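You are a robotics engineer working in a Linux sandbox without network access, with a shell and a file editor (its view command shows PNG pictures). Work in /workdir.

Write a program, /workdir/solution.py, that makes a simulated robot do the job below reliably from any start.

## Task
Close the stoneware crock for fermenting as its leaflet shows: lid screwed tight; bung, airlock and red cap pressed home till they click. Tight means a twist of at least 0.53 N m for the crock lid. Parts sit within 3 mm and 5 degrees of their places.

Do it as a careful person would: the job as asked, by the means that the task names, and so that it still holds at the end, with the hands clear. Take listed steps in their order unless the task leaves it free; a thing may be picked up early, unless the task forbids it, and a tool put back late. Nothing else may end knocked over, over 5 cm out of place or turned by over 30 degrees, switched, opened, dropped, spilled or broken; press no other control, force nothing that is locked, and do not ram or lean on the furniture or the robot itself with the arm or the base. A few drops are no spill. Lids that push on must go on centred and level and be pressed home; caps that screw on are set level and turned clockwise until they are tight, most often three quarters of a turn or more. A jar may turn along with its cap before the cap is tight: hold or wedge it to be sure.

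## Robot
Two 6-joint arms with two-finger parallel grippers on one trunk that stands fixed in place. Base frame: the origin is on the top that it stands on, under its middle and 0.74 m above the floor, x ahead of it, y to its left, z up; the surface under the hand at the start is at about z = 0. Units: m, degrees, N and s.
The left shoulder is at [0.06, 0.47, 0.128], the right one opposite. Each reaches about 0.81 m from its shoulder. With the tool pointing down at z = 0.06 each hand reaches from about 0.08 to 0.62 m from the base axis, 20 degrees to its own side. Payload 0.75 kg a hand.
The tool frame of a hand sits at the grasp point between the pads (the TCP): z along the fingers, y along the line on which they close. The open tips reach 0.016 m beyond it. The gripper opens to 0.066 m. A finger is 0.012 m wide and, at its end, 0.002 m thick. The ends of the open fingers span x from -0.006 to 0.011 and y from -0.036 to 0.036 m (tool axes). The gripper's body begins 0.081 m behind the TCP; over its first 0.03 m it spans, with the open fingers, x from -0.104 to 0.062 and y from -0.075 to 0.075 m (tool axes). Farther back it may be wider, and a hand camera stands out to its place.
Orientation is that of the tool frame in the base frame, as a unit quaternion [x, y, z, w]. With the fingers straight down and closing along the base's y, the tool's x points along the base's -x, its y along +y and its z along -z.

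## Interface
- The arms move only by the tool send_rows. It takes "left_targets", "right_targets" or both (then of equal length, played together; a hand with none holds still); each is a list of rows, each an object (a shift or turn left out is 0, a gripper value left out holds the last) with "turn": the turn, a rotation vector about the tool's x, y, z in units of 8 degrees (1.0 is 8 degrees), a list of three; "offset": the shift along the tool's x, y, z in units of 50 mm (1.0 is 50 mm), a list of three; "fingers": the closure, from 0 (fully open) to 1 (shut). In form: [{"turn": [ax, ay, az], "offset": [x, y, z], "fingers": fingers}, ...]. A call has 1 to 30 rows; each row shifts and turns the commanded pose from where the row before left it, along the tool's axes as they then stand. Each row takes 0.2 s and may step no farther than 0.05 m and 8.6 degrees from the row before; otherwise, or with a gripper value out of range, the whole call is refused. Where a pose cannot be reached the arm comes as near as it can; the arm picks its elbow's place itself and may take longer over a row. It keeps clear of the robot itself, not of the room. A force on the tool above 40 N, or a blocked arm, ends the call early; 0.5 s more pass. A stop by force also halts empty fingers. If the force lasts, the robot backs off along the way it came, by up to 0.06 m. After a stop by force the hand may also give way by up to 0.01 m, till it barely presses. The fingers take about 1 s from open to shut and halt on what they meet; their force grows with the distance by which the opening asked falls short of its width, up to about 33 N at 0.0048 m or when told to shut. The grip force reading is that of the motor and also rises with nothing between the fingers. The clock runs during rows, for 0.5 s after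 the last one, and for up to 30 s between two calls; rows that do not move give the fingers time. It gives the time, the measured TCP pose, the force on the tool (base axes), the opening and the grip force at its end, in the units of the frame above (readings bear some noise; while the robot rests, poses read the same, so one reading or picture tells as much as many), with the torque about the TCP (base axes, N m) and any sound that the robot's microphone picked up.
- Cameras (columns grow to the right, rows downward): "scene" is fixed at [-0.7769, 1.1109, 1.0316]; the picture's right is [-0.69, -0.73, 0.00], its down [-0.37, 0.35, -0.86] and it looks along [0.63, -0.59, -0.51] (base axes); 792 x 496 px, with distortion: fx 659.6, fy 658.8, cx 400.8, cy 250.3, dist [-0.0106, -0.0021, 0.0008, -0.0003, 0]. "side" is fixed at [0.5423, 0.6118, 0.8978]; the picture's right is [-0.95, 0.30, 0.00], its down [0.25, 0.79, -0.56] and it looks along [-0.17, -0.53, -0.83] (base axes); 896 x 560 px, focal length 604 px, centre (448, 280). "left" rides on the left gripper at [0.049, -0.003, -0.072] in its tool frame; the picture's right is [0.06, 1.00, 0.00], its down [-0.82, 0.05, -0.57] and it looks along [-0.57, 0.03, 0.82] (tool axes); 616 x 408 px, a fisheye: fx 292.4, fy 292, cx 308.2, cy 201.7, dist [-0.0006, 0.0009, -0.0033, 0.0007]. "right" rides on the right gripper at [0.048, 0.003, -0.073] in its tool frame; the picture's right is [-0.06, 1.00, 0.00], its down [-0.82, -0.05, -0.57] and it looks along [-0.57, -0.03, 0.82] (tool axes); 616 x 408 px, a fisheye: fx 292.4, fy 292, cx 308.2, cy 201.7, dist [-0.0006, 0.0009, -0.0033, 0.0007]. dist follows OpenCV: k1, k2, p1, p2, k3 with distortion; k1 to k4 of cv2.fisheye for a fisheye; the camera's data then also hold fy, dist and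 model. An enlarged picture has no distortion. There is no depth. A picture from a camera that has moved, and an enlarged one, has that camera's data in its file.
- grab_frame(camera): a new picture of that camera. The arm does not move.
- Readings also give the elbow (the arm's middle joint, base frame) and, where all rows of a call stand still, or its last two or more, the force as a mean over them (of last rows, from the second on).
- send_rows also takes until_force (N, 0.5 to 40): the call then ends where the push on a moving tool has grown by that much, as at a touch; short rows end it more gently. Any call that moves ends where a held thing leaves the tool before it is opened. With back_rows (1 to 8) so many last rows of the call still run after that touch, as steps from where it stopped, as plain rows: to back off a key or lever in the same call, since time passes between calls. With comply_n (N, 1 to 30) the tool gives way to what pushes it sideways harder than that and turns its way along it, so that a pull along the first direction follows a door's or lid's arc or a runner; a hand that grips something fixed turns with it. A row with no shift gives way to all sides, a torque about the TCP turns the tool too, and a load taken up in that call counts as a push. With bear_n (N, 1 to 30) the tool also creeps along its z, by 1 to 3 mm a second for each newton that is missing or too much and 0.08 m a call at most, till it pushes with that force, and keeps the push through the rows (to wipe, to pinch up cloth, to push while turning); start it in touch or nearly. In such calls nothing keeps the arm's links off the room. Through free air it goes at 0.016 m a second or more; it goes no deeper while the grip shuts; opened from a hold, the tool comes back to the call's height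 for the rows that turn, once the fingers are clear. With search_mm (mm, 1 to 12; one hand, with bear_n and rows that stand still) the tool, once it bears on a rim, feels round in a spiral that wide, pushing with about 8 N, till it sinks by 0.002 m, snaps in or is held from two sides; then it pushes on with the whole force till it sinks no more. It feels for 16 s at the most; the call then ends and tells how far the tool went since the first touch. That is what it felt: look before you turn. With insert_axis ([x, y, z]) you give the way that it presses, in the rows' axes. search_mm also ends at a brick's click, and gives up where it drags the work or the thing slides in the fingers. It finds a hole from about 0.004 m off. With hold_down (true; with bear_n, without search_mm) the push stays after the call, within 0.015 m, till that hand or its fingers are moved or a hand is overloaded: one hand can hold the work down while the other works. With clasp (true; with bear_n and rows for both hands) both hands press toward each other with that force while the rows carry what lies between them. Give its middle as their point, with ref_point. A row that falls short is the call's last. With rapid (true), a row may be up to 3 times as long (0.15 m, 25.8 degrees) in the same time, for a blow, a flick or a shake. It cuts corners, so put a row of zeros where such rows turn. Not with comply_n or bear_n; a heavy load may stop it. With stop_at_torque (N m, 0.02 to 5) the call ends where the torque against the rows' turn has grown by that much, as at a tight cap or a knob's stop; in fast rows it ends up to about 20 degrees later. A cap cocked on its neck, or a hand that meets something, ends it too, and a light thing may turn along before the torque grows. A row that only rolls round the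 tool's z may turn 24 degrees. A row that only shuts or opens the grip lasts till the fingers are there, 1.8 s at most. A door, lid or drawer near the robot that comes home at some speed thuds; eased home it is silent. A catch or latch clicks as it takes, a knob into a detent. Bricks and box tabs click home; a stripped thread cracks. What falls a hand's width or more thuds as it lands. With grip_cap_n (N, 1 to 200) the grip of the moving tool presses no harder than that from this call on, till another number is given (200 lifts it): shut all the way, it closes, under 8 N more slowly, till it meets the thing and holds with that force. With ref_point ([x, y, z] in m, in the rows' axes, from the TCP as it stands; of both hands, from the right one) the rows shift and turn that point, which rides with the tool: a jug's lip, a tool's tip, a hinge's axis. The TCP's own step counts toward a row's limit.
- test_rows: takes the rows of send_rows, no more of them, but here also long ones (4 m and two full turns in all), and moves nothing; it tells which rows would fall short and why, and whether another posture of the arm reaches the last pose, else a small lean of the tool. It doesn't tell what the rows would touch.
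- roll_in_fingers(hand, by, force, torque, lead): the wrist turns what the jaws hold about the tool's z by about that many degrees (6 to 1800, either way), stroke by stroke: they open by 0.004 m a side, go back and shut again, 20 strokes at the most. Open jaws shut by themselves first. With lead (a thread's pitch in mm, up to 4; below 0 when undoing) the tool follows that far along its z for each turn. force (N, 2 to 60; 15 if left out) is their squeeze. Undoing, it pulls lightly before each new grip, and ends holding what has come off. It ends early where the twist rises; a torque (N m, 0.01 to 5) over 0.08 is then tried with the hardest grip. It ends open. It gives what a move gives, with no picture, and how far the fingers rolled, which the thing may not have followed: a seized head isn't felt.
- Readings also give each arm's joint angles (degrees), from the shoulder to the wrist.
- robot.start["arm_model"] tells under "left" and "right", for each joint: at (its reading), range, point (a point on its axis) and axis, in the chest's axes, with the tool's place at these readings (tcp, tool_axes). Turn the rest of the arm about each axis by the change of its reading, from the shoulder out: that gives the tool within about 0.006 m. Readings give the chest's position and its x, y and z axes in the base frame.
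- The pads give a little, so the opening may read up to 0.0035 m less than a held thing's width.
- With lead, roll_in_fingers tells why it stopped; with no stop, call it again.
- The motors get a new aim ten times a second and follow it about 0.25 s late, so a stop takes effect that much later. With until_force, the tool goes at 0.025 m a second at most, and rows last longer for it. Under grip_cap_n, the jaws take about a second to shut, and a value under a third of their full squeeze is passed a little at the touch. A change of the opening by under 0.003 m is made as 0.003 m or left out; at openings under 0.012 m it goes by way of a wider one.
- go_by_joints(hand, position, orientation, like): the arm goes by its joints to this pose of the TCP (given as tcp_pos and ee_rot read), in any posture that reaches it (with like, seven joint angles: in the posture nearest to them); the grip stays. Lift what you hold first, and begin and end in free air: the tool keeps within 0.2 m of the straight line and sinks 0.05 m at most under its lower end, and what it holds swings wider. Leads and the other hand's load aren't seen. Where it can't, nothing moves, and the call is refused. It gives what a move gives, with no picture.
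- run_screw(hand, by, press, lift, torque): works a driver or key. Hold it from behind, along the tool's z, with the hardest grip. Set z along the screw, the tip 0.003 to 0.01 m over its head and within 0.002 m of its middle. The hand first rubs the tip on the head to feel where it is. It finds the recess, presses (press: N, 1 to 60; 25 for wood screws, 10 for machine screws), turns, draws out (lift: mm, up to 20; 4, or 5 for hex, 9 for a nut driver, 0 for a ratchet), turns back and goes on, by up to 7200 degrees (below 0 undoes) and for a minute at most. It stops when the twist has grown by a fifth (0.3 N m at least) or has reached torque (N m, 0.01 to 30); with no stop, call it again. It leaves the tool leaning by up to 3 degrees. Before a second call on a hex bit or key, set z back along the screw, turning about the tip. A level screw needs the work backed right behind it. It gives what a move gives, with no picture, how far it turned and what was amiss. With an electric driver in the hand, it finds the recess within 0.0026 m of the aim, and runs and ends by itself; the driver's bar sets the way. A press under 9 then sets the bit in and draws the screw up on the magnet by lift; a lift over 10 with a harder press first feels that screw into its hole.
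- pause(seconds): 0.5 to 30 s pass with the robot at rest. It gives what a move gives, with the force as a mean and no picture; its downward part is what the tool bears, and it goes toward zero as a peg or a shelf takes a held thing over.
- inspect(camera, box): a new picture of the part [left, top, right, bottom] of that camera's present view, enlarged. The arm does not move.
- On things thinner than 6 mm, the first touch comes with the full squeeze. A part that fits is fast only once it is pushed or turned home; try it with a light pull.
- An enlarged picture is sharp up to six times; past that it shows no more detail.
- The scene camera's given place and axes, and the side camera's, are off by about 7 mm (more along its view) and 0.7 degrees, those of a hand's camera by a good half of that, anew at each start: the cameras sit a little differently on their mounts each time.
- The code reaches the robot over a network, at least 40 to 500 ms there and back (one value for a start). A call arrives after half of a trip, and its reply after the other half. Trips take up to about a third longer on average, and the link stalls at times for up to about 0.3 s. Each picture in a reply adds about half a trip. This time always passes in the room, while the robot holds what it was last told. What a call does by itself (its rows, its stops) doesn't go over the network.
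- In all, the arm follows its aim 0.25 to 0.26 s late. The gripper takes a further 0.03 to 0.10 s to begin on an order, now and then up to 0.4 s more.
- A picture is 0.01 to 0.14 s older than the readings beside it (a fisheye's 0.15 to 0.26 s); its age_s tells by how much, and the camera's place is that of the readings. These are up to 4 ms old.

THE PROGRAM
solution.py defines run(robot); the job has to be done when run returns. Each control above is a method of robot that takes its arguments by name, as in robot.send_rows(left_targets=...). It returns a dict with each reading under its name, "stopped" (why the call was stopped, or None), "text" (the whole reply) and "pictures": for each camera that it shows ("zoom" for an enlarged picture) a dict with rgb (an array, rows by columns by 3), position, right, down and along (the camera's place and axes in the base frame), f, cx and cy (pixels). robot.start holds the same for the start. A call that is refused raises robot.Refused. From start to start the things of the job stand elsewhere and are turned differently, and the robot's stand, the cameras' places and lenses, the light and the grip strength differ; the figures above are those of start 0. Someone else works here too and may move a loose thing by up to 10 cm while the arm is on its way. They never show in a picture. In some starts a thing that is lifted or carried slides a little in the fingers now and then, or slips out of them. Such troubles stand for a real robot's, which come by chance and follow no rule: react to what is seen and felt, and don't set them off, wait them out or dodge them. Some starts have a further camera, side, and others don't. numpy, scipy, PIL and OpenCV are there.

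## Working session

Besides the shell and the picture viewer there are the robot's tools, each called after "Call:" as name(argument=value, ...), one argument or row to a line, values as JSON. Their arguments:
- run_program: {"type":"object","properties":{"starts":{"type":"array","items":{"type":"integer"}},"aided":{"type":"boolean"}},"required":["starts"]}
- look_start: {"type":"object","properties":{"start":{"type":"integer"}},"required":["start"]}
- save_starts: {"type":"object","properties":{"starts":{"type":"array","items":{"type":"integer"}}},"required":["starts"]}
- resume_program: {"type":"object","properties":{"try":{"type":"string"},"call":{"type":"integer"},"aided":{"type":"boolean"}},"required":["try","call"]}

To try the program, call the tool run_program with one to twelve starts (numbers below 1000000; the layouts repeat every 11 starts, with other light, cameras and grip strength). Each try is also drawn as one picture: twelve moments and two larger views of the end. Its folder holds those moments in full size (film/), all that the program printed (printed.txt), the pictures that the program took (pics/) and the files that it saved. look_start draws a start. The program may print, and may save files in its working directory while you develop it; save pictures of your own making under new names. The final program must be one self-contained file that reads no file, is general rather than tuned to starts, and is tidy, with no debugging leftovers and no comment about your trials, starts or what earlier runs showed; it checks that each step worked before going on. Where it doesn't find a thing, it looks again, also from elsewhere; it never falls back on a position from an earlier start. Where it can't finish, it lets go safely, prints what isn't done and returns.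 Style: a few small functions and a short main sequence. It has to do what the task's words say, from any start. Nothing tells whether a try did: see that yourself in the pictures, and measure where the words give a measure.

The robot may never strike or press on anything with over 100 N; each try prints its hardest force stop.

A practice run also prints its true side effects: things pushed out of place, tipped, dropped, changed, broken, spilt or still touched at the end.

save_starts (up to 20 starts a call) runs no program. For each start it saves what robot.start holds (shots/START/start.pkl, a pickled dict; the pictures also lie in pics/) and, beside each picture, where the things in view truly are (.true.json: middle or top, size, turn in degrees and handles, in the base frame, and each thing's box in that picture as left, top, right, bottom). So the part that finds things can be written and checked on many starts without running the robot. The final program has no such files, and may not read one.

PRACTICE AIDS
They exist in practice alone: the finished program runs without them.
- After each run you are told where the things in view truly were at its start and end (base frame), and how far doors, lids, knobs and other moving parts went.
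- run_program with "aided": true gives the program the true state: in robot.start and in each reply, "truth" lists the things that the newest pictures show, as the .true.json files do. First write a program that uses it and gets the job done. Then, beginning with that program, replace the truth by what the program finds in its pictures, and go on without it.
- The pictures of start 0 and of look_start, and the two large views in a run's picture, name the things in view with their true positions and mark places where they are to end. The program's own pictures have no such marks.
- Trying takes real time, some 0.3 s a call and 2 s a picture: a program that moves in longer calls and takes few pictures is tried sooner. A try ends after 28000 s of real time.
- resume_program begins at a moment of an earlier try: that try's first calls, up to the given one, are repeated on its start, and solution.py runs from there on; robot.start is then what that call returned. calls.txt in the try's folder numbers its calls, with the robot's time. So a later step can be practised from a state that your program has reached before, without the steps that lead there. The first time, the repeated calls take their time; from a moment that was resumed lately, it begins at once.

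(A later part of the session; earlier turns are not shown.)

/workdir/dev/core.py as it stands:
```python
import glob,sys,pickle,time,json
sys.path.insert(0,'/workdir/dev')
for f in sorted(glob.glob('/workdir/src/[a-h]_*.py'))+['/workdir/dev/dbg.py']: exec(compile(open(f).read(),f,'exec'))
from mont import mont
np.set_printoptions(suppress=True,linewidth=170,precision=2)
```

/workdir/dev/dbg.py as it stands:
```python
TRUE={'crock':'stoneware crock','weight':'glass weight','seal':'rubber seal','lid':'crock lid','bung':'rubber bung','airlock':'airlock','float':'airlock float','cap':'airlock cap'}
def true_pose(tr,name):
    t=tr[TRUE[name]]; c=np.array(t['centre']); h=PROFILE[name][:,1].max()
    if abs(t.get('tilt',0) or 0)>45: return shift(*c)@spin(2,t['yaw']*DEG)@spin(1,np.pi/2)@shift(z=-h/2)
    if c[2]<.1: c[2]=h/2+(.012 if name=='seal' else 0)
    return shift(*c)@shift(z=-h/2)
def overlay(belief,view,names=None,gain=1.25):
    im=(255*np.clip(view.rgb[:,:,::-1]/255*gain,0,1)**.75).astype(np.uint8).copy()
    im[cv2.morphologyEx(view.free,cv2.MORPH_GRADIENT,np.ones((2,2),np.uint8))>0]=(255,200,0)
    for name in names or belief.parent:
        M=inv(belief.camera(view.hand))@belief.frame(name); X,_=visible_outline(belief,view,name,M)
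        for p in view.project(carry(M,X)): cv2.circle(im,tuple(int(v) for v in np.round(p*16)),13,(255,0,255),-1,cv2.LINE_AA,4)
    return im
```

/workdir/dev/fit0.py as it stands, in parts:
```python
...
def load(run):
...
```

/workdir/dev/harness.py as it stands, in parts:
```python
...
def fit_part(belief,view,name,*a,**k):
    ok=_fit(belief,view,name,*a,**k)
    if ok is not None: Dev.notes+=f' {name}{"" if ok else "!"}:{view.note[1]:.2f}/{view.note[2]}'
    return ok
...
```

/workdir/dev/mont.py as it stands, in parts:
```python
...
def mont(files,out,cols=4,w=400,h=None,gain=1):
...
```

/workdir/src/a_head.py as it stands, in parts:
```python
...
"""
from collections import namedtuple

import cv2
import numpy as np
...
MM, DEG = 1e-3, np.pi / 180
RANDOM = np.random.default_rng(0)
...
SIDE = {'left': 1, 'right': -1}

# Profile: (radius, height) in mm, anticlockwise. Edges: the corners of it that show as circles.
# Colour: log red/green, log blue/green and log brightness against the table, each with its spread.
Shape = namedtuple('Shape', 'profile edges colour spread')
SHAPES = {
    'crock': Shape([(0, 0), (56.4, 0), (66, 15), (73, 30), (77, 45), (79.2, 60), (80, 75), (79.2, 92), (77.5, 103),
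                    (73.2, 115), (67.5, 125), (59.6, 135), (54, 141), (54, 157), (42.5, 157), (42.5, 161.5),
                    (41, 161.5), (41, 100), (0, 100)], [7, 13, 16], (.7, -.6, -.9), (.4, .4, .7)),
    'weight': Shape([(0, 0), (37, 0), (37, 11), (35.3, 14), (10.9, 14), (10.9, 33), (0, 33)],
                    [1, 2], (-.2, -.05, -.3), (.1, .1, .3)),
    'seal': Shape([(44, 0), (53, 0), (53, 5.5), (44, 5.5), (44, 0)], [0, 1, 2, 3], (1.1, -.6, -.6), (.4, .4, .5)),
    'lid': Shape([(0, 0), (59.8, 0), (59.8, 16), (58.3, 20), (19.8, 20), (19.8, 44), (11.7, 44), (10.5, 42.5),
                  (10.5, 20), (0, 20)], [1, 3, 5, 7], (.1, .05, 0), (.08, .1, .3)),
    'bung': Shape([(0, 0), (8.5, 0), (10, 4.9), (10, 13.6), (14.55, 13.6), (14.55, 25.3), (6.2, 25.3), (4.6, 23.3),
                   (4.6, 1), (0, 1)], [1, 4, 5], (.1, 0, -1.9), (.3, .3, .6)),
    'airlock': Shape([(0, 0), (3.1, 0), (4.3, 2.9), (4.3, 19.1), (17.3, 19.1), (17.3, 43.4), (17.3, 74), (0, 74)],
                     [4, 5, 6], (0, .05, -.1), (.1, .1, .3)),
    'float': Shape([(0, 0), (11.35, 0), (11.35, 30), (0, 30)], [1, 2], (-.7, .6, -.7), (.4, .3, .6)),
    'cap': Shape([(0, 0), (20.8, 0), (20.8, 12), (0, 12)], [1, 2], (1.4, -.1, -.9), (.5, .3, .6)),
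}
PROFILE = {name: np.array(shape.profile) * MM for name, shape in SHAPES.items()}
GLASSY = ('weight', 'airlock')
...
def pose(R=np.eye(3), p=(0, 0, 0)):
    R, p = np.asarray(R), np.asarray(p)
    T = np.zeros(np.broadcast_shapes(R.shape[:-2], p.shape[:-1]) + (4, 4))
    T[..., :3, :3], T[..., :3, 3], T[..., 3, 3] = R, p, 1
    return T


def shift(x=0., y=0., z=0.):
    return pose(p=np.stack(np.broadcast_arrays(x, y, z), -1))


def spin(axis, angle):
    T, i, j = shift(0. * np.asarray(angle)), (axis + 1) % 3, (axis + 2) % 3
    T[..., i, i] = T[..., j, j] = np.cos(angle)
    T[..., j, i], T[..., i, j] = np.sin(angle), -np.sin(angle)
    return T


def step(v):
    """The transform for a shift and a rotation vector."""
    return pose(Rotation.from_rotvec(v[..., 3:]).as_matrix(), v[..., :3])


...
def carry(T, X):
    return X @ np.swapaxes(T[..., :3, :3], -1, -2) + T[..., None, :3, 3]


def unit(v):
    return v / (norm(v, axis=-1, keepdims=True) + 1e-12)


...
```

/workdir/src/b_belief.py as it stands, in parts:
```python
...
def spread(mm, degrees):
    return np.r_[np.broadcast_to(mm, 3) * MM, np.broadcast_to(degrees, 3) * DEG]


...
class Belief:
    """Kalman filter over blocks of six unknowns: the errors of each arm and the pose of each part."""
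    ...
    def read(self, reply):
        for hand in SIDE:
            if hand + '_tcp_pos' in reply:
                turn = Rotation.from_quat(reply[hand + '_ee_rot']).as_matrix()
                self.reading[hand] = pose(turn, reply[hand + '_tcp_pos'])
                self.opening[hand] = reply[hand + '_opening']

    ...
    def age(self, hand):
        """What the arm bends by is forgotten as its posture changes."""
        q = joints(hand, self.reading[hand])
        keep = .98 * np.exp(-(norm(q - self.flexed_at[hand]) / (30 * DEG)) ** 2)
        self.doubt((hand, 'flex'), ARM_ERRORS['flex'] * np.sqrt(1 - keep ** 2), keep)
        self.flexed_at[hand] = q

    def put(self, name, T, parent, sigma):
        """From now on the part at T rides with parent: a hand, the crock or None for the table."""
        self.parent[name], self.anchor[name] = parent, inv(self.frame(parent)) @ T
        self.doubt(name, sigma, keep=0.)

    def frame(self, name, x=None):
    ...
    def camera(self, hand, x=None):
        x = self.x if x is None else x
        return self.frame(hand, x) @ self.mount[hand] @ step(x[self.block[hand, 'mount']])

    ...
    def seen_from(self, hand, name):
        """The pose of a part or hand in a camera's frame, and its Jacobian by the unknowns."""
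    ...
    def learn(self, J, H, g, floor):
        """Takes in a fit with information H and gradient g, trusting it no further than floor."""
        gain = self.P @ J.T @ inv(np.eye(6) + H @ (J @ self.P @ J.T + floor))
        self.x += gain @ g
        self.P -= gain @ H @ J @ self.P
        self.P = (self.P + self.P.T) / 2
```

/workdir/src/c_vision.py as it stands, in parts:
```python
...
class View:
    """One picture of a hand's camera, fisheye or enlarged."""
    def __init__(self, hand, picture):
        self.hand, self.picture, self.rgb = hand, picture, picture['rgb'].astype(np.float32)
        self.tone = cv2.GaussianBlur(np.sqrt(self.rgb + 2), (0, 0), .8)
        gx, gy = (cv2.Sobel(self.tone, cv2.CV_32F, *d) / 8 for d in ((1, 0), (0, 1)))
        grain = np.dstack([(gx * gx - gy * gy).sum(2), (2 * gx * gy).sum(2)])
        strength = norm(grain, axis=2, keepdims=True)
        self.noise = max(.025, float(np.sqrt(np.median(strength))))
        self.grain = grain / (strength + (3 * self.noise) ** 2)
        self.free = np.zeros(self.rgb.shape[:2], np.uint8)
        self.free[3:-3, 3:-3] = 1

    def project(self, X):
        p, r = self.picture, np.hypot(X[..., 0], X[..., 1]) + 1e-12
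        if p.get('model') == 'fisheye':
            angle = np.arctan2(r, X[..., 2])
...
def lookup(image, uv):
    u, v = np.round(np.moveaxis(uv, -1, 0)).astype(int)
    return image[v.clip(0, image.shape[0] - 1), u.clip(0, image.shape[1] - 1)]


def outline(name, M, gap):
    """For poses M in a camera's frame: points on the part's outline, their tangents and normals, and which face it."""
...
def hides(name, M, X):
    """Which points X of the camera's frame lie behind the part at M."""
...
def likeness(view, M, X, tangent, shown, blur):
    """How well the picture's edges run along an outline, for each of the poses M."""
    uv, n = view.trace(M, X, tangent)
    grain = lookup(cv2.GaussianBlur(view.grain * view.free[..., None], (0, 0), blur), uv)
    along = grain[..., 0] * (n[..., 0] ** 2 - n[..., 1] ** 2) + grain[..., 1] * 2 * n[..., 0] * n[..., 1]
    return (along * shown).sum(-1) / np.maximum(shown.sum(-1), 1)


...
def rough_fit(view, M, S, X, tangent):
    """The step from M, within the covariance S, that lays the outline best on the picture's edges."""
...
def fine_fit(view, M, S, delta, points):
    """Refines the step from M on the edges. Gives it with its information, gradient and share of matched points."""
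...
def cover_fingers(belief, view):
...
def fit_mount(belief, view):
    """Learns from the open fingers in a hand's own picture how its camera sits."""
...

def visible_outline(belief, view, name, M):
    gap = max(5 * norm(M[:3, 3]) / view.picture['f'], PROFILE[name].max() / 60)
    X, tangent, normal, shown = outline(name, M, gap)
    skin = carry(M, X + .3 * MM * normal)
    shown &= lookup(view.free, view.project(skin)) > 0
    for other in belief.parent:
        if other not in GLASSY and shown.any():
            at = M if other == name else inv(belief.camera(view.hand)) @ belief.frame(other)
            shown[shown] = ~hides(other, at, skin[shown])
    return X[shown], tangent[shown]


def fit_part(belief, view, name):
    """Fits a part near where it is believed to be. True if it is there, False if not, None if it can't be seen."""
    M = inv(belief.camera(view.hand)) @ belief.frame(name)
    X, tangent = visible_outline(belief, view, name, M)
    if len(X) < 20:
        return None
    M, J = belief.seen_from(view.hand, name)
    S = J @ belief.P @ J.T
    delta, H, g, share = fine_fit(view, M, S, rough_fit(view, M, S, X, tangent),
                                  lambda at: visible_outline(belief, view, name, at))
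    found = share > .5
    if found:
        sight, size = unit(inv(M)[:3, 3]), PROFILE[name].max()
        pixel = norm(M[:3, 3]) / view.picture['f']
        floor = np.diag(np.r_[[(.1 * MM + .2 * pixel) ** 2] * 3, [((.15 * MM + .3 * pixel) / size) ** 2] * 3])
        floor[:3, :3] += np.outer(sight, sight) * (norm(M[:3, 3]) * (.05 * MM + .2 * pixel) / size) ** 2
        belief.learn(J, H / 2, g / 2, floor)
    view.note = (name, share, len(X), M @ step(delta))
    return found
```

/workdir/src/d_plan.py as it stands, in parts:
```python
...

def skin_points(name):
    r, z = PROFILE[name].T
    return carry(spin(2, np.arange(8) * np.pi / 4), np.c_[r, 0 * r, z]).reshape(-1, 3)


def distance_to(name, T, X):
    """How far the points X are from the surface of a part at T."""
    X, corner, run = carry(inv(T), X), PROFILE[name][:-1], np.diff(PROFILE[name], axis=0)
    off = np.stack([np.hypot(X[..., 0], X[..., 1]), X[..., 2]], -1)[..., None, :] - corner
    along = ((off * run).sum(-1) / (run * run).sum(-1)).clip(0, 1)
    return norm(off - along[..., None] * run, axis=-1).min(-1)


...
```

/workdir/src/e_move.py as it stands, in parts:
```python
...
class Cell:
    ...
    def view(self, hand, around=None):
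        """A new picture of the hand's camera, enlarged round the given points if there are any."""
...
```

View /workdir/pics/m.png

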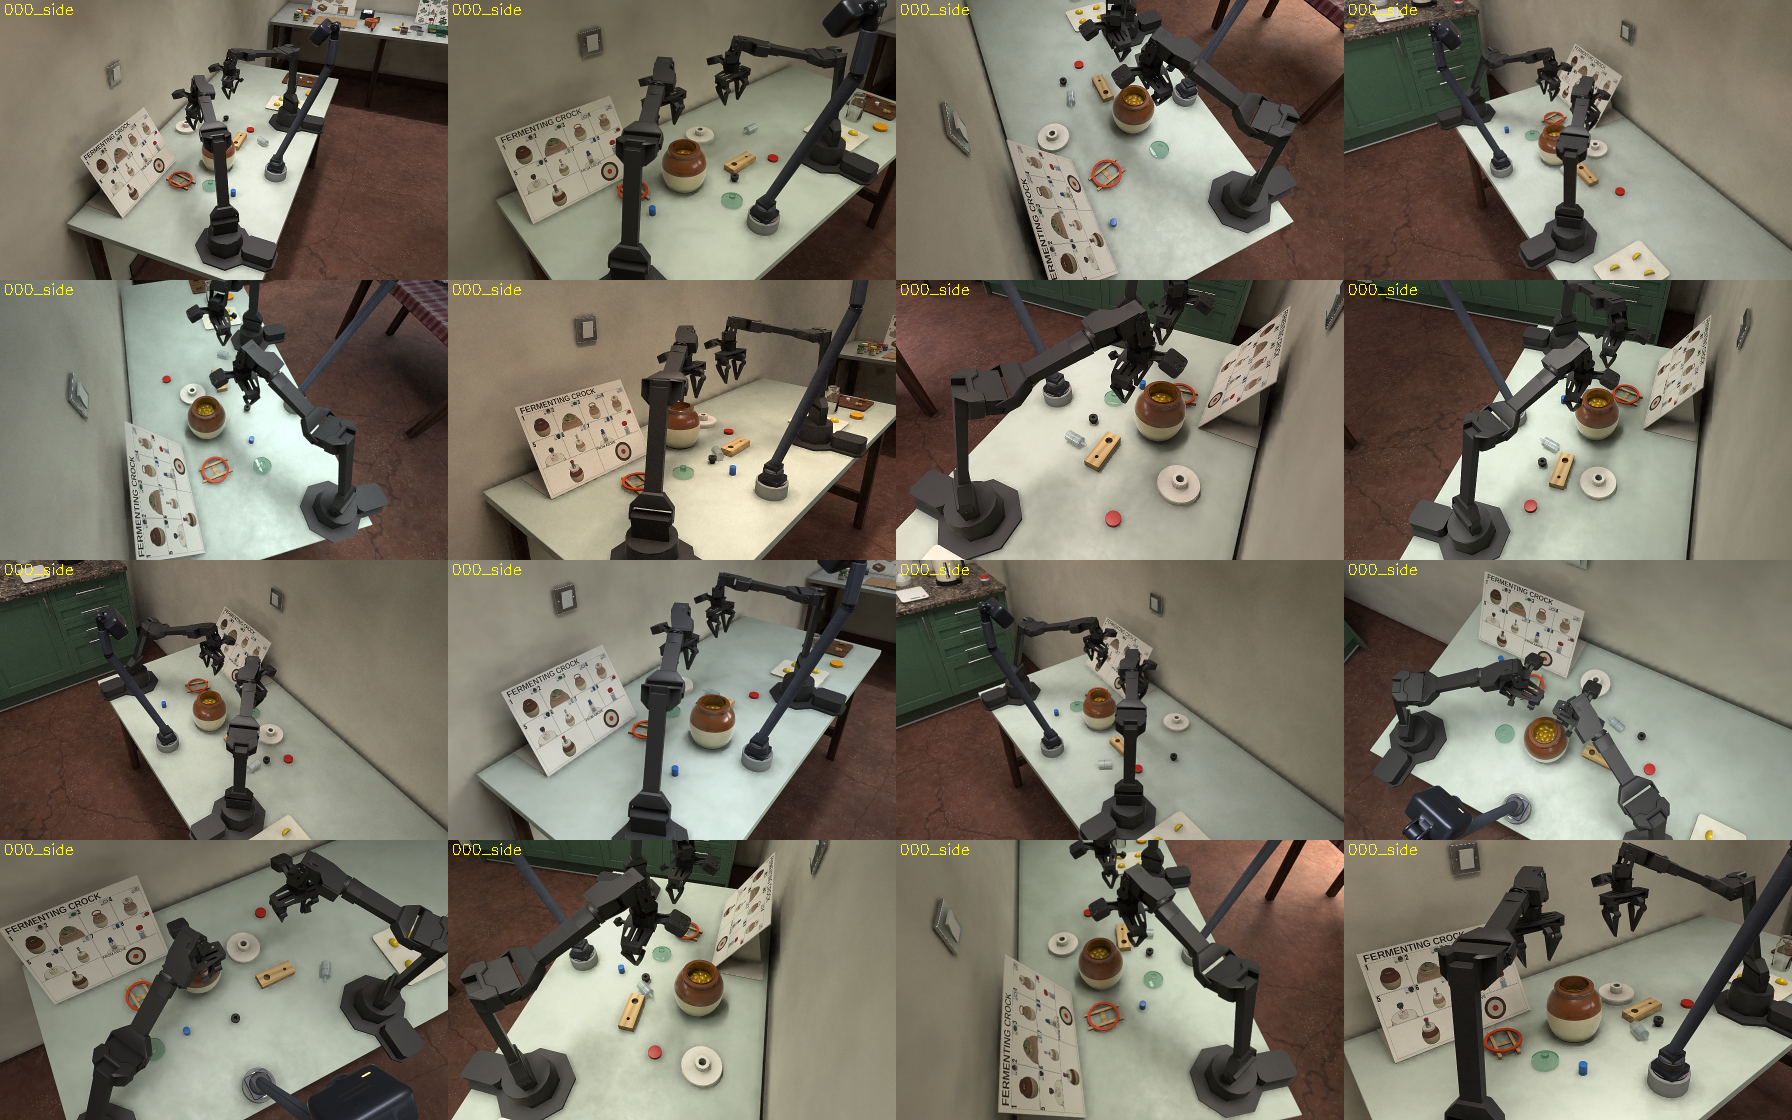

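```bash
cd /workdir; cat dev/t1.py dev/t2.py dev/mont.py; ls runs/006_start1 runs/006_start1/pics | head -20; ls runs/008_start1/pics | head; cat runs/008_start1/pics/$(ls runs/008_start1/pics | grep json | sed -n 6p)
```

```text
from core import *
s=sys.argv[1]; run=f'../runs/006_start{s}'
log=pickle.load(open(run+'/log.pkl','rb')); st=log[0][2]
B=Belief(st); tr={t['name']:t for t in st['truth']}
for h in SIDE:
    q=joints(h,B.reading[h]); print(np.degrees(q),st[h+'_joint angles'],between(links(h,q)[1],B.reading[h]))
    P=dict(st['pictures'][h]); P['rgb']=cv2.imread(f'{run}/pics/000_{h}.png')[:,:,::-1]; print(fit_mount(B,View(h,P)),B.x[B.block[h,'mount']]/spread(1,1))
print(pickle.load(open('fing.pkl','rb'))[1][int(s),'left'])
for n in SHAPES:
    T=true_pose(tr,n); T[:2,3]+=RANDOM.normal(size=2)*.008
    B.put(n,T,None,spread((.3,10,10),(8,.2,0)) if n=='airlock' else spread((10,10,.5),(.1,.1,0)))
ims=[]
for name,kw,r in log:
    B.read(r)
    if 'cal' in r.get('tag',''):
        h=kw['camera']; P=dict(r['pictures'][h]); P['rgb']=cv2.imread(f"{run}/{r['tag']}_f.png")[:,:,::-1]
        t=time.time(); v=View(h,P); B.age(h); cover_fingers(B,v); out=''
        for n in SHAPES:
            ok=fit_part(B,v,n)
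            if ok is not None: out+=f" {n}:{v.note[1]:.2f}/{v.note[2]}"
        print(r['tag'],f'{time.time()-t:.1f}s n{v.noise:.3f}',out,B.x[B.block[h,'flex']]/spread(1,1)); ims.append(overlay(B,v))
for n in SHAPES: print(n,(B.frame(n)-true_pose(tr,n))[:3,3]*1000)
for h in SIDE: print(h,[B.x[B.block[h,e]]/(spread(1,1) if e!='joints' else DEG) for e in ARM_ERRORS])
mont([ims[i] for i in (0,5,23,30)],'../pics/m.png',2,616,408)
from core import *
class C: pass
for s in range(11):
    st=pickle.load(open(f'../shots/{s}/start.pkl','rb')); tr={}
    for f in glob.glob(f'../shots/{s}/pics/*.true.json'):
        d=json.load(open(f))
        for t in (d if isinstance(d,list) else d.get('things',[])): tr[t['name']]=t
    c=C(); c.belief=B=Belief(st); c.frame=B.frame
    for h in SIDE: B.reading[h]=shift(.2, .36 * SIDE[h], .3) @ pointing(-40 * DEG * SIDE[h], 0)
    for n in SHAPES: B.put(n,true_pose(tr,n),None,spread(1,1))
    out=f'{s}'; t=time.time()
    for n in JOBS:
        g=plan_grip(c,n); T1=c.frame(n)@g.take@g.hold; T2=seat(c,n)@g.give@g.hold
        tl=np.degrees(np.arcsin(-g.hold[2,0]))
        out+=f' {n}:{g.hand[0]}{tl:.0f}({g.worth+.5*abs(tl)*DEG:.1f})'
        if n=='airlock': out+=str(np.degrees(joints(g.hand,T1))[3:].round())+str(np.degrees(joints(g.hand,T2))[3:].round())
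        B.put(n,seat(c,n),'crock',spread(1,1))
    print(out,f'{time.time()-t:.1f}s')
import sys,cv2,numpy as np,os
def mont(files,out,cols=4,w=400,h=None,gain=1):
    ims=[]
    for f in files:
        im=cv2.imread(f) if isinstance(f,str) else f
        hh=h or w
        s=min(w/im.shape[1],hh/im.shape[0]); im=cv2.resize(im,None,fx=s,fy=s,interpolation=cv2.INTER_AREA if s<1 else cv2.INTER_CUBIC)
        c=np.zeros((hh,w,3),np.uint8); c[:im.shape[0],:im.shape[1]]=np.clip(im[:hh,:w]*float(gain),0,255)
        if isinstance(f,str): cv2.putText(c,os.path.basename(f)[:-4],(3,14),0,.5,(0,255,255),1)
        ims.append(c)
    while len(ims)%cols: ims.append(np.zeros_like(ims[0]))
    cv2.imwrite(out,np.vstack([np.hstack(ims[i:i+cols]) for i in range(0,len(ims),cols)]))
if __name__=='__main__':
    mont(sys.argv[4:],'/workdir/pics/m.png',int(sys.argv[1]),int(sys.argv[2]),int(sys.argv[3]))
def scatter(series,title,ylim=None,w=300,h=220,line=False):
    im=np.full((h,w,3),255,np.uint8); xs=np.concatenate([s[0] for s in series]); ys=np.concatenate([s[1] for s in series])
    x0,x1=xs.min(),xs.max()+1e-9; y0,y1=ylim or (ys.min(),ys.max()+1e-9)
    f=lambda x,y:(int(8+(x-x0)/(x1-x0)*(w-16)),int(h-14-(y-y0)/(y1-y0)*(h-30)))
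    cv2.line(im,f(x0,0),f(x1,0),(200,200,200)); cv2.line(im,f(0,y0),f(0,y1),(200,200,200)); cv2.rectangle(im,(0,0),(w-1,h-1),(0,0,0))
    for (X,Y),c in zip(series,[(255,0,0),(0,0,255),(0,160,0),(200,0,200),(0,160,220),(0,0,0),(160,160,0)]*3):
        for x,y in zip(X,Y): cv2.circle(im,f(x,y),2,c,-1)
        if line: cv2.polylines(im,[np.array([f(x,y) for x,y in zip(X,Y)])],False,c)
    cv2.putText(im,f'{title} x {x0:.3g}..{x1:.3g} y {y0:.3g}..{y1:.3g}',(3,12),0,.38,(0,0,0)); return im
runs/006_start1:
calls.txt
film
film.png
leftcal00_f.png
leftcal01_f.png
leftcal02_f.png
leftcal03_f.png
leftcal04_f.png
leftcal05_f.png
leftcal06_f.png
leftcal07_f.png
leftcal08_f.png
leftcal09_f.png
leftcal10_f.png
leftcal11_f.png
leftcal12_f.png
leftcal13_f.png
leftcal14_f.png
leftcal15_f.png
000_left.json
000_left.png
000_right.json
000_right.png
000_scene.json
000_scene.png
000_side.json
000_side.png
006_left.json
006_left.png
{"position": [0.3858, 0.2895, 0.3263], "right": [0.798, -0.6022, -0.0225], "down": [-0.4822, -0.6606, 0.5755], "along": [-0.3614, -0.4483, -0.8175], "f": 292.4, "cx": 308.2, "cy": 201.7, "fy": 292.0, "dist": [-0.0006, 0.0009, -0.0033, 0.0007], "model": "fisheye", "age_s": 0.239}
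```

```bash
cd /workdir/dev; cat > ds.py <<'E'
from core import *
import copy
data=[]
def truth_of(s):
    tr={}
    for f in glob.glob(f'../shots/{s}/pics/*.true.json'):
        d=json.load(open(f))
        for t in (d if isinstance(d,list) else d.get('things',[])): tr[t['name']]=t
    return tr
def seedall(B,tr):
    for n in SHAPES:
        B.put(n,true_pose(tr,n),None,spread((.3,2,2),(2,.2,0)) if n=='airlock' else spread((2,2,.5),(.1,.1,0)))
for s in range(20):
    st=pickle.load(open(f'../shots/{s}/start.pkl','rb')); tr=truth_of(s); B=Belief(st)
    for h in SIDE: fit_mount(B,View(h,st['pictures'][h]))
    raw=copy.deepcopy(B); seedall(B,tr)
    for rep in range(2):
      for h in SIDE:
        v=View(h,st['pictures'][h]); cover_fingers(B,v)
        for n in SHAPES: fit_part(B,v,n)
    for h in SIDE: data.append((f's{s}{h[0]}',h,st['pictures'][h],raw,copy.deepcopy(B)))
for s in (1,4,8):
    run=f'../runs/006_start{s}'; log=pickle.load(open(run+'/log.pkl','rb')); st=log[0][2]; B=Belief(st); tr=truth_of(s)
    for h in SIDE:
        P=dict(st['pictures'][h]); P['rgb']=cv2.imread(f'{run}/pics/000_{h}.png')[:,:,::-1]; fit_mount(B,View(h,P))
    raw=copy.deepcopy(B); seedall(B,tr)
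    for name,kw,r in log:
        B.read(r); raw.read(r)
        if 'cal' in r.get('tag',''):
            h=kw['camera']; P=dict(r['pictures'][h]); P['rgb']=cv2.imread(f"{run}/{r['tag']}_f.png")[:,:,::-1].copy()
            v=View(h,P); B.age(h); cover_fingers(B,v)
            for n in SHAPES: fit_part(B,v,n)
            data.append((f"c{s}{r['tag'][0]}{r['tag'][-2:]}",h,P,copy.deepcopy(raw),copy.deepcopy(B)))
pickle.dump(data,open('ds.pkl','wb')); print(len(data))
E
time python3 ds.py
cat > col.py <<'E'
from core import *
data=pickle.load(open('ds.pkl','rb'))
def feats(rgb):
    l=np.log(rgb+6); return np.stack([l[...,0]-l[...,1],l[...,2]-l[...,1],l[...,1]],-1)
def core(name):
    p=PROFILE[name][:-1] if name=='seal' else PROFILE[name]; r,z=(p.mean(0)+.6*(p-p.mean(0))).T
    return carry(spin(2,np.arange(8)*np.pi/4),np.c_[r,0*r,z]).reshape(-1,3)
G=np.stack(np.meshgrid(np.arange(.08,.56,.01),np.arange(-.45,.45,.01),[0]),-1).reshape(-1,3)
out={n:[] for n in SHAPES}; tabs=[]; ims=[]
for tag,h,P,raw,B in data:
    v=View(h,P); cover_fingers(B,v); F=feats(v.rgb); C=inv(B.camera(h))
    uv=v.project(carry(C,G)); ok=lookup(v.free,uv)>0
    if ok.sum()<100: continue
    t=np.median(lookup(F,uv[ok]),0); tabs.append(np.r_[t,(lookup(v.rgb,uv[ok]).max(1)>=253).mean()])
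    for n in SHAPES:
        M=C@B.frame(n); X=carry(M,core(n)); uv=v.project(X)
        if (lookup(v.free,uv)>0).mean()<.9 or (n!='crock' and hides('crock',C@B.frame('crock'),X).any()) or norm(M[:3,3])>.5: continue
        out[n].append(np.median(lookup(F,uv),0)-t)
    if tag[0]=='s' and tag[-1]=='l': ims.append(overlay(B,v,gain=1))
print('table',np.percentile(tabs,[2,25,50,75,98],axis=0))
for n,o in out.items(): print(n,len(o),*[np.percentile(np.array(o)[:,k],[3,20,50,80,97]) for k in range(3)])
mont(ims[:12],'../pics/m.png',3,616,408)
E
python3 col.py
```

```text
172
table [[-0.06 -0.15  4.96  0.  ]
 [-0.04 -0.1   5.13  0.  ]
 [-0.03 -0.08  5.19  0.  ]
 [-0.02 -0.06  5.26  0.  ]
 [ 0.02 -0.05  5.34  0.13]]
crock 65 [0.38 0.4  0.42 0.44 0.45] [-0.36 -0.34 -0.31 -0.28 -0.23] [-1.05 -0.98 -0.95 -0.92 -0.87]
weight 70 [-0.19 -0.18 -0.17 -0.17 -0.16] [-0.09 -0.07 -0.06 -0.05 -0.05] [-0.32 -0.18 -0.1  -0.05  0.02]
seal 44 [0.86 0.88 0.89 0.9  0.92] [-0.4  -0.38 -0.37 -0.35 -0.33] [-0.98 -0.91 -0.82 -0.77 -0.73]
lid 48 [0.06 0.06 0.07 0.07 0.07] [-0.    0.    0.01  0.01  0.02] [-0.02  0.02  0.07  0.12  0.18]
bung 76 [0.04 0.05 0.06 0.07 0.08] [-0.01  0.02  0.03  0.04  0.05] [-1.64 -1.48 -1.18 -0.86 -0.81]
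airlock 77 [-0.04 -0.03 -0.02 -0.02 -0.01] [0.04 0.05 0.05 0.06 0.06] [-0.12 -0.06 -0.    0.05  0.1 ]
float 56 [-0.43 -0.37 -0.25 -0.15 -0.11] [0.27 0.33 0.41 0.47 0.52] [-0.76 -0.61 -0.29 -0.06  0.06]
cap 43 [0.69 0.88 1.22 1.29 1.32] [-0.13 -0.11 -0.06  0.02  0.04] [-1.29 -1.24 -1.16 -0.77 -0.5 ]
real	1m6.966s
user	1m6.139s
sys	0m0.932s
```

View /workdir/pics/m.png

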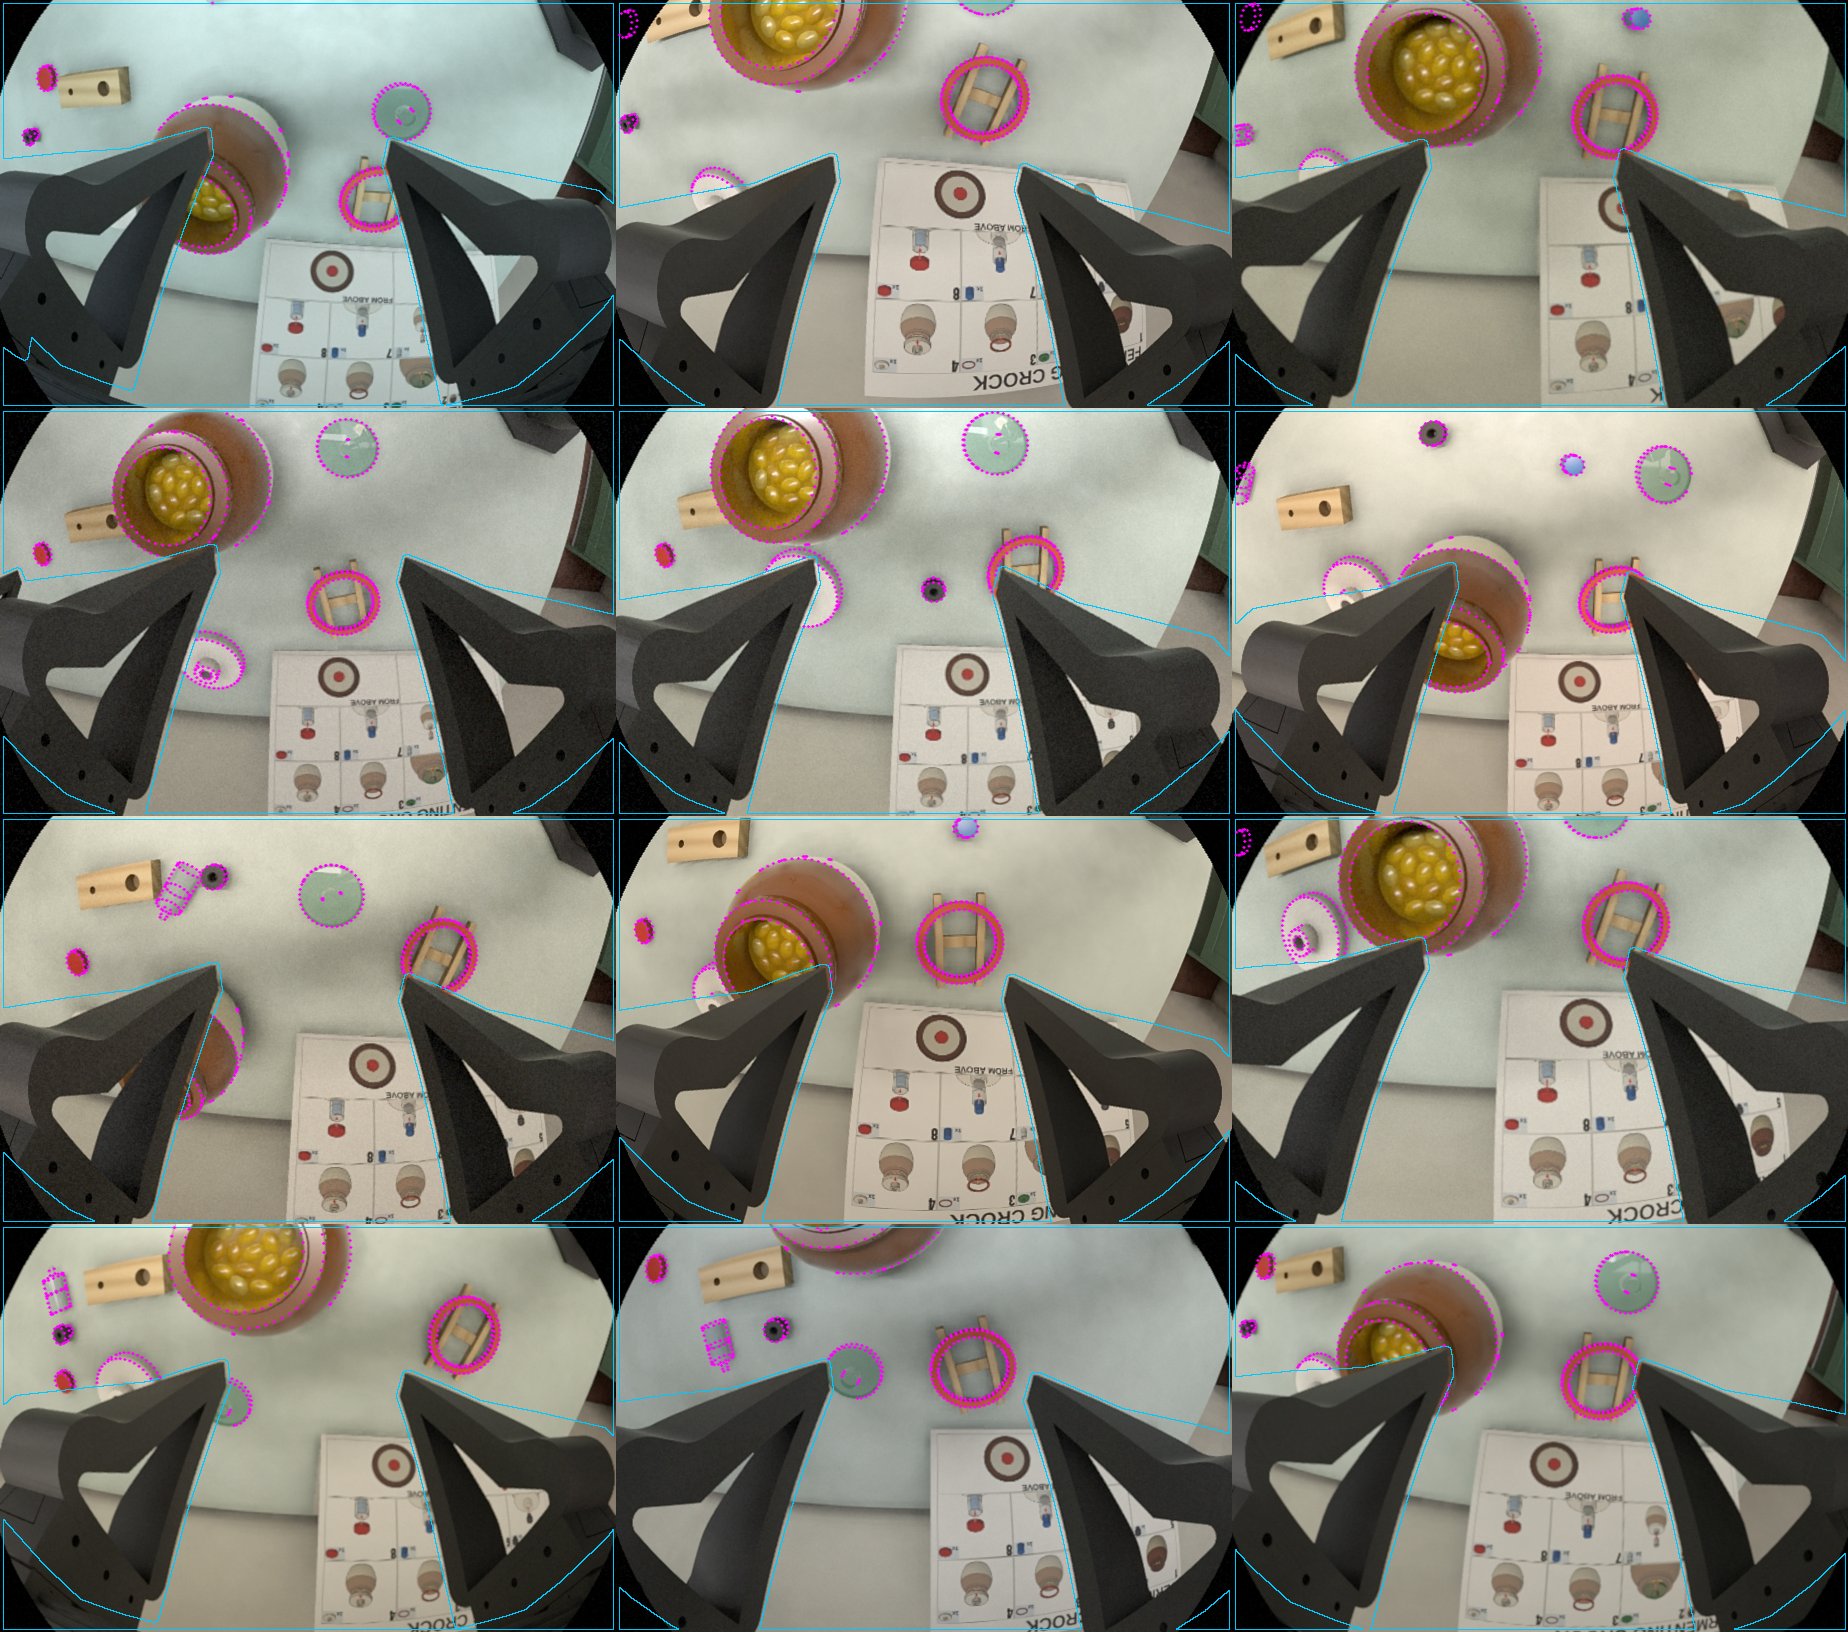

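```bash
cd /workdir; python3 - <<'E'
s=open('src/a_head.py').read()
a=s.index("# Profile:"); b=s.index("PROFILE =")
s=s[:a]+'''# Profile: (radius, height) in mm, anticlockwise. Edges: the corners of it that show as circles.
# Colour: log red/green, log green and log blue/green against the table's, each with its leeway.
Shape = namedtuple('Shape', 'profile edges colour leeway')
SHAPES = {
    'crock': Shape([(0, 0), (56.4, 0), (66, 15), (73, 30), (77, 45), (79.2, 60), (80, 75), (79.2, 92), (77.5, 103),
                    (73.2, 115), (67.5, 125), (59.6, 135), (54, 141), (54, 157), (42.5, 157), (42.5, 161.5),
                    (41, 161.5), (41, 100), (0, 100)], [7, 13, 16], (.42, -.9, -.45), (.25, .6, .5)),
    'weight': Shape([(0, 0), (37, 0), (37, 11), (35.3, 14), (10.9, 14), (10.9, 33), (0, 33)],
                    [1, 2], (-.17, -.1, -.06), (.06, .4, .06)),
    'seal': Shape([(44, 0), (53, 0), (53, 5.5), (44, 5.5), (44, 0)], [0, 1, 2, 3], (.86, -.8, -.36), (.25, .45, .2)),
    'lid': Shape([(0, 0), (59.8, 0), (59.8, 16), (58.3, 20), (19.8, 20), (19.8, 44), (11.7, 44), (10.5, 42.5),
                  (10.5, 20), (0, 20)], [1, 3, 5, 7], (.06, 0, .02), (.04, .4, .06)),
    'bung': Shape([(0, 0), (8.5, 0), (10, 4.9), (10, 13.6), (14.55, 13.6), (14.55, 25.3), (6.2, 25.3), (4.6, 23.3),
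                   (4.6, 1), (0, 1)], [1, 4, 5], (.06, -1.3, .03), (.15, .55, .15)),
    'airlock': Shape([(0, 0), (3.1, 0), (4.3, 2.9), (4.3, 19.1), (17.3, 19.1), (17.3, 43.4), (17.3, 74), (0, 74)],
                     [4, 5, 6], (-.02, 0, .055), (.05, .3, .035)),
    'float': Shape([(0, 0), (11.35, 0), (11.35, 30), (0, 30)], [1, 2], (-.3, -.4, .44), (.3, .6, .22)),
    'cap': Shape([(0, 0), (20.8, 0), (20.8, 12), (0, 12)], [1, 2], (1.05, -1, -.05), (.4, .6, .2)),
}
'''+s[b:]
open('src/a_head.py','w').write(s)
s=open('src/c_vision.py').read()
s=s.replace("""        self.free[3:-3, 3:-3] = 1
""","""        self.free[3:-3, 3:-3] = 1
        if picture.get('model') == 'fisheye':
            v, u = np.indices(self.free.shape)
            self.free[np.hypot(u - picture['cx'], v - picture['cy']) > picture['f']] = 0
""")
a=s.index("def visible_outline")
s=s[:a]+'''def visible_outline(belief, view, name, M):
    size = PROFILE[name].max()
    X, tangent, normal, shown = outline(name, M, np.clip(5 * norm(M[:3, 3]) / view.picture['f'], size / 60, size / 8))
    skin = carry(M, X + .3 * MM * normal)
    shown &= lookup(view.free, view.project(skin)) > 0
    for other in {name, *belief.parent}:
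        if other not in GLASSY and shown.any():
            at = M if other == name else inv(belief.camera(view.hand)) @ belief.frame(other)
            shown[shown] = ~hides(other, at, skin[shown])
    return X[shown], tangent[shown]


def match(belief, view, name, M, S):
    """Fits a part's outline within S of the pose M, as fine_fit does; None if too little of it is in sight."""
    X, tangent = visible_outline(belief, view, name, M)
    if len(X) >= 20:
        return fine_fit(view, M, S, rough_fit(view, M, S, X, tangent), partial(visible_outline, belief, view, name))


def fit_part(belief, view, name):
    """Fits a part near where it is believed to be. True if it is there, False if not, None if it can't be seen."""
    if len(visible_outline(belief, view, name, inv(belief.camera(view.hand)) @ belief.frame(name))[0]) < 20:
        return None
    M, J = belief.seen_from(view.hand, name)
    delta, H, g, share = match(belief, view, name, M, J @ belief.P @ J.T)
    if share > .5:
        learn_fit(belief, view, name, H, g)
    view.note = (name, share, len(visible_outline(belief, view, name, M)[0]), M @ step(delta))
    return share > .5


def learn_fit(belief, view, name, H, g):
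    """Takes in a fit, allowing for the errors of the part's shape and of the picture."""
    M, J = belief.seen_from(view.hand, name)
    sight, size, pixel = unit(inv(M)[:3, 3]), PROFILE[name].max(), norm(M[:3, 3]) / view.picture['f']
    floor = np.diag(np.r_[[(.1 * MM + .2 * pixel) ** 2] * 3, [((.15 * MM + .3 * pixel) / size) ** 2] * 3])
    floor[:3, :3] += np.outer(sight, sight) * (norm(M[:3, 3]) * (.05 * MM + .2 * pixel) / size) ** 2
    belief.learn(J, H / 2, g / 2, floor)


TABLE = np.mgrid[.03:.64:.004, -.56:.5:.004, 0:1].reshape(3, -1).T


def skin_points(name, share=1.):
    """Points on the part's surface, or drawn in to that share of its size."""
    middle = PROFILE[name].mean(0)
    r, z = (middle + share * (PROFILE[name] - middle)).T
    return carry(spin(2, np.arange(8) * np.pi / 4), np.c_[r, 0 * r, z]).reshape(-1, 3)


def resting_poses(name):
    """The ways in which a part may rest on the table, with its middle over the origin."""
    radius, height = PROFILE[name].max(0)
    if name == 'airlock':
        return spin(2, np.arange(0, 360, 15) * DEG) @ shift(z=radius) @ spin(1, np.pi / 2) @ shift(z=-height / 2)
    return shift(z=np.array([12 * MM * (name == 'seal')]))


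def search(belief, view, name):
    """Looks for a part all over the table, by its colour and its outline."""
    eye, shape, rests = inv(belief.camera(view.hand)), SHAPES[name], resting_poses(name)
    uv = view.project(carry(eye, TABLE))
    hue = np.log(cv2.GaussianBlur(view.rgb, (0, 0), 1.2) + 6)
    hue -= hue[..., 1:2] * [1, 0, 1]
    hue -= np.median(lookup(hue, uv[lookup(view.free, uv) > 0]), 0)
    like = view.free / (1 + (((hue - shape.colour) / shape.leeway) ** 2).sum(-1) ** 2 / 4)
    inside = RANDOM.permutation(skin_points(name, .6))[:32]
    colour = lambda M: lookup(like, view.project(carry(M, inside))).mean(-1)
    busy = lookup(cv2.GaussianBlur(norm(view.grain, axis=2) * view.free, (0, 0), 12), uv)
    spots = TABLE[np.argsort(-colour(eye @ pose(p=TABLE) @ rests[0]) * busy)[:2000 if len(rests) == 1 else 500]]
    M = (eye @ pose(p=spots)[:, None] @ rests).reshape(-1, 4, 4)
    X, tangent, _, shown = outline(name, M, PROFILE[name].max() / 4)
    score, finds = colour(M) * likeness(view, M, X, tangent, shown, 2), []
    for _ in range(3):
        best = M[score.argmax()]
        score[norm(M[:, :3, 3] - best[:3, 3], axis=1) < 20 * MM] = -1
        S = np.diag(spread(4, (4, 4, 0)) ** 2)
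        fit = match(belief, view, name, best, S)
        if fit:
            at = best @ step(fit[0])
            seen = len(visible_outline(belief, view, name, at)[0])
            finds.append((fit[3], colour(at), seen, inv(eye) @ at))
    return finds
'''
open('src/c_vision.py','w').write(s)
s=open('src/d_plan.py').read()
a=s.index("def skin_points"); b=s.index("def distance_to")
open('src/d_plan.py','w').write(s[:a]+s[b:])
s=open('src/a_head.py').read().replace("from collections import namedtuple\n","from collections import namedtuple\nfrom functools import partial\n"); open('src/a_head.py','w').write(s)
E
cd dev; cat > det.py <<'E'
from core import *
from multiprocessing import Pool
data=pickle.load(open('ds.pkl','rb'))
def one(d):
    tag,h,P,raw,B=d; v=View(h,P); cover_fingers(raw,v); out=[]
    for n in SHAPES:
        Mt=inv(B.camera(h))@B.frame(n); mid=shift(z=PROFILE[n][:,1].max()/2)
        uvt=v.project((Mt@mid)[:3,3]); vis=len(visible_outline(B,v,n,Mt)[0]); 
        full=outline(n,Mt,np.clip(5*norm(Mt[:3,3])/P['f'],PROFILE[n].max()/60,PROFILE[n].max()/8))[3].sum()
        t=time.time(); fs=search(raw,v,n); t=time.time()-t
        res=[]
        for share,col,seen,T in fs:
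            M=inv(raw.camera(h))@T; res.append((share,col,seen,norm(v.project((M@mid)[:3,3])-uvt),M[:3,2]@Mt[:3,2],norm(M[:3,3]),T[:3,3]))
        out.append((tag,n,vis/full,norm(Mt[:3,3]),t,res))
    return out
if __name__=='__main__':
    with Pool(2) as p: R=sum(p.map(one,data[:40]+data[40::2]),[])
    pickle.dump(R,open('det.pkl','wb'))
E
cat > det2.py <<'E'
from core import *
R=pickle.load(open('det.pkl','rb'))
for n in SHAPES:
    rs=[r for r in R if r[1]==n]; good=[r for r in rs if r[2]>.7 and r[3]<.5]
    hit=[max([(f[0]*f[1],f[0],f[1],f[4]) for f in r[5] if f[3]<6],default=(0,0,0,0)) for r in good]; hit=np.array(hit)
    fa=sorted([(f[0]*f[1],f[0],f[1],f[2],f[3],f[5],r[0],f[6]) for r in rs for f in r[5] if f[3]>=10],key=lambda x:-x[0])[:4]
    print(n,len(good),f't{np.mean([r[4] for r in rs]):.2f}','prod',np.percentile(hit[:,0],[0,10,25,50]),'share',np.percentile(hit[:,1],[0,10,50]),'col',np.percentile(hit[:,2],[0,10,50]),'flip',(hit[:,3]<0).sum())
    print('    FA',' | '.join(f'{a:.2f}={b:.2f}*{c:.2f} n{d} {e:.0f}px d{g:.2f} {t} {p[:2]}' for a,b,c,d,e,g,t,p in fa))
E
export OMP_NUM_THREADS=1; time python3 det.py; python3 det2.py
```

```text
crock 47 t0.31 prod [0.33 0.42 0.48 0.54] share [0.64 0.72 0.79] col [0.41 0.52 0.68] flip 0
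    FA 0.33=0.58*0.58 n120 12px d0.37 s0r [ 0.37 -0.  ] | 0.29=0.44*0.66 n164 12px d0.33 c1l08 [0.25 0.06] | 0.23=0.43*0.54 n123 16px d0.38 s8r [0.3  0.02] | 0.22=0.47*0.46 n128 14px d0.39 s3l [0.26 0.04]
weight 43 t0.21 prod [0.38 0.51 0.6  0.69] share [0.49 0.6  0.75] col [0.66 0.8  0.9 ] flip 0
    FA 0.21=0.31*0.69 n74 13px d0.49 c8r04 [0.24 0.16] | 0.18=0.36*0.51 n50 16px d0.45 s14r [0.19 0.18] | 0.18=0.27*0.65 n72 16px d0.47 c8r04 [0.24 0.15] | 0.12=0.29*0.42 n43 16px d0.44 s3r [0.19 0.19]
seal 36 t0.23 prod [0.56 0.68 0.76 0.82] share [0.8  0.84 0.9 ] col [0.67 0.74 0.94] flip 0
    FA 0.13=0.43*0.31 n138 37px d0.60 c8r02 [0.33 0.19] | 0.13=0.61*0.22 n138 14px d0.66 c8r12 [0.42 0.23] | 0.12=0.46*0.26 n136 238px d0.72 c4l06 [ 0.33 -0.3 ] | 0.12=0.46*0.26 n136 15px d0.76 c8r08 [0.42 0.24]
lid 37 t0.23 prod [0.5  0.56 0.61 0.65] share [0.6  0.68 0.73] col [0.66 0.78 0.89] flip 0
    FA 0.36=0.44*0.81 n103 239px d0.66 c8r00 [0.54 0.25] | 0.34=0.52*0.65 n105 140px d1.02 c4l12 [ 0.2  -0.54] | 0.33=0.56*0.60 n105 142px d1.04 c4l12 [ 0.2  -0.56] | 0.33=0.34*0.98 n103 195px d0.57 c8r00 [0.53 0.12]
bung 40 t0.20 prod [0.72 0.8  0.82 0.85] share [0.84 0.86 0.91] col [0.8  0.89 0.93] flip 0
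    FA 0.56=0.56*0.99 n64 110px d0.95 c1l00 [ 0.05 -0.52] | 0.53=0.57*0.93 n58 205px d0.44 c8r00 [0.03 0.02] | 0.52=0.56*0.94 n60 286px d0.46 c4l16 [ 0.03 -0.04] | 0.50=0.58*0.86 n58 260px d0.48 c4r14 [0.03 0.04]
airlock 45 t0.29 prod [0.   0.18 0.28 0.46] share [0.   0.23 0.53] col [0.   0.65 0.91] flip 6
    FA 0.53=0.58*0.90 n48 11px d0.54 c1l12 [ 0.15 -0.25] | 0.46=0.50*0.92 n84 17px d0.34 s10r [ 0.3  -0.25] | 0.45=0.52*0.86 n61 12px d0.42 c8r02 [ 0.24 -0.13] | 0.44=0.48*0.90 n74 14px d0.38 c1r08 [ 0.16 -0.25]
float 31 t0.18 prod [0.   0.63 0.71 0.83] share [0.   0.83 0.93] col [0.   0.69 0.88] flip 0
    FA 0.24=0.71*0.33 n44 364px d0.52 s1l [0.63 0.28] | 0.23=0.84*0.27 n44 263px d0.51 s7l [0.64 0.13] | 0.21=0.79*0.27 n44 344px d0.49 s17l [0.63 0.14] | 0.21=0.78*0.27 n44 332px d0.52 c1l02 [0.58 0.11]
cap 26 t0.21 prod [0.49 0.71 0.8  0.86] share [0.87 0.92 0.93] col [0.5  0.76 0.93] flip 0
    FA 0.31=0.44*0.71 n85 375px d0.50 s1l [0.64 0.14] | 0.29=0.41*0.69 n85 376px d0.49 s12l [0.64 0.14] | 0.28=0.44*0.65 n85 230px d0.64 c1l10 [0.63 0.  ] | 0.28=0.45*0.62 n85 298px d0.57 c1l02 [0.64 0.09]
real	1m47.616s
user	3m10.898s
sys	0m11.201s
```

```bash
cd /workdir/dev; ls ../runs/016_start0/pics | tr '\n' ' ' | cut -c1-600; ls ../runs/006_start1 | grep -v _f.png | head -20; python3 mont.py 3 600 600 ../runs/016_start0/o333.jpg ../runs/016_start0/o343.jpg ../runs/016_start0/o354.jpg $(ls ../runs/016_start0/pics/*zoom*.png | head -2) $(ls ../runs/016_start0/pics/*zoom*.png | sed -n 5p)
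```

```text
375_left.json 375_left.png 381_zoom.json 381_zoom.png 390_left.json 390_left.png 391_zoom.json 391_zoom.png 395_left.json 395_left.png 399_right.json 399_right.png 400_zoom.json 400_zoom.png 403_zoom.json 403_zoom.png 404_left.json 404_left.png 422_left.json 422_left.png 423_zoom.json 423_zoom.png 430_right.json 430_right.png 434_zoom.json 434_zoom.png 441_right.json 441_right.png 442_zoom.json 442_zoom.png 445_right.json 445_right.png 449_left.json 449_left.png 450_zoom.json 450_zoom.png 458_zoom.json 458_zoom.png 459_right.json 459_right.png 471_right.json 471_right.png 472_zoom.json 472_zoo
calls.txt
film
film.png
leftfing0_z.png
leftfing1_z.png
leftfing2_z.png
leftfing3_z.png
log.pkl
pics
printed.txt
rightfing0_z.png
rightfing1_z.png
rightfing2_z.png
rightfing3_z.png
solution.py
```

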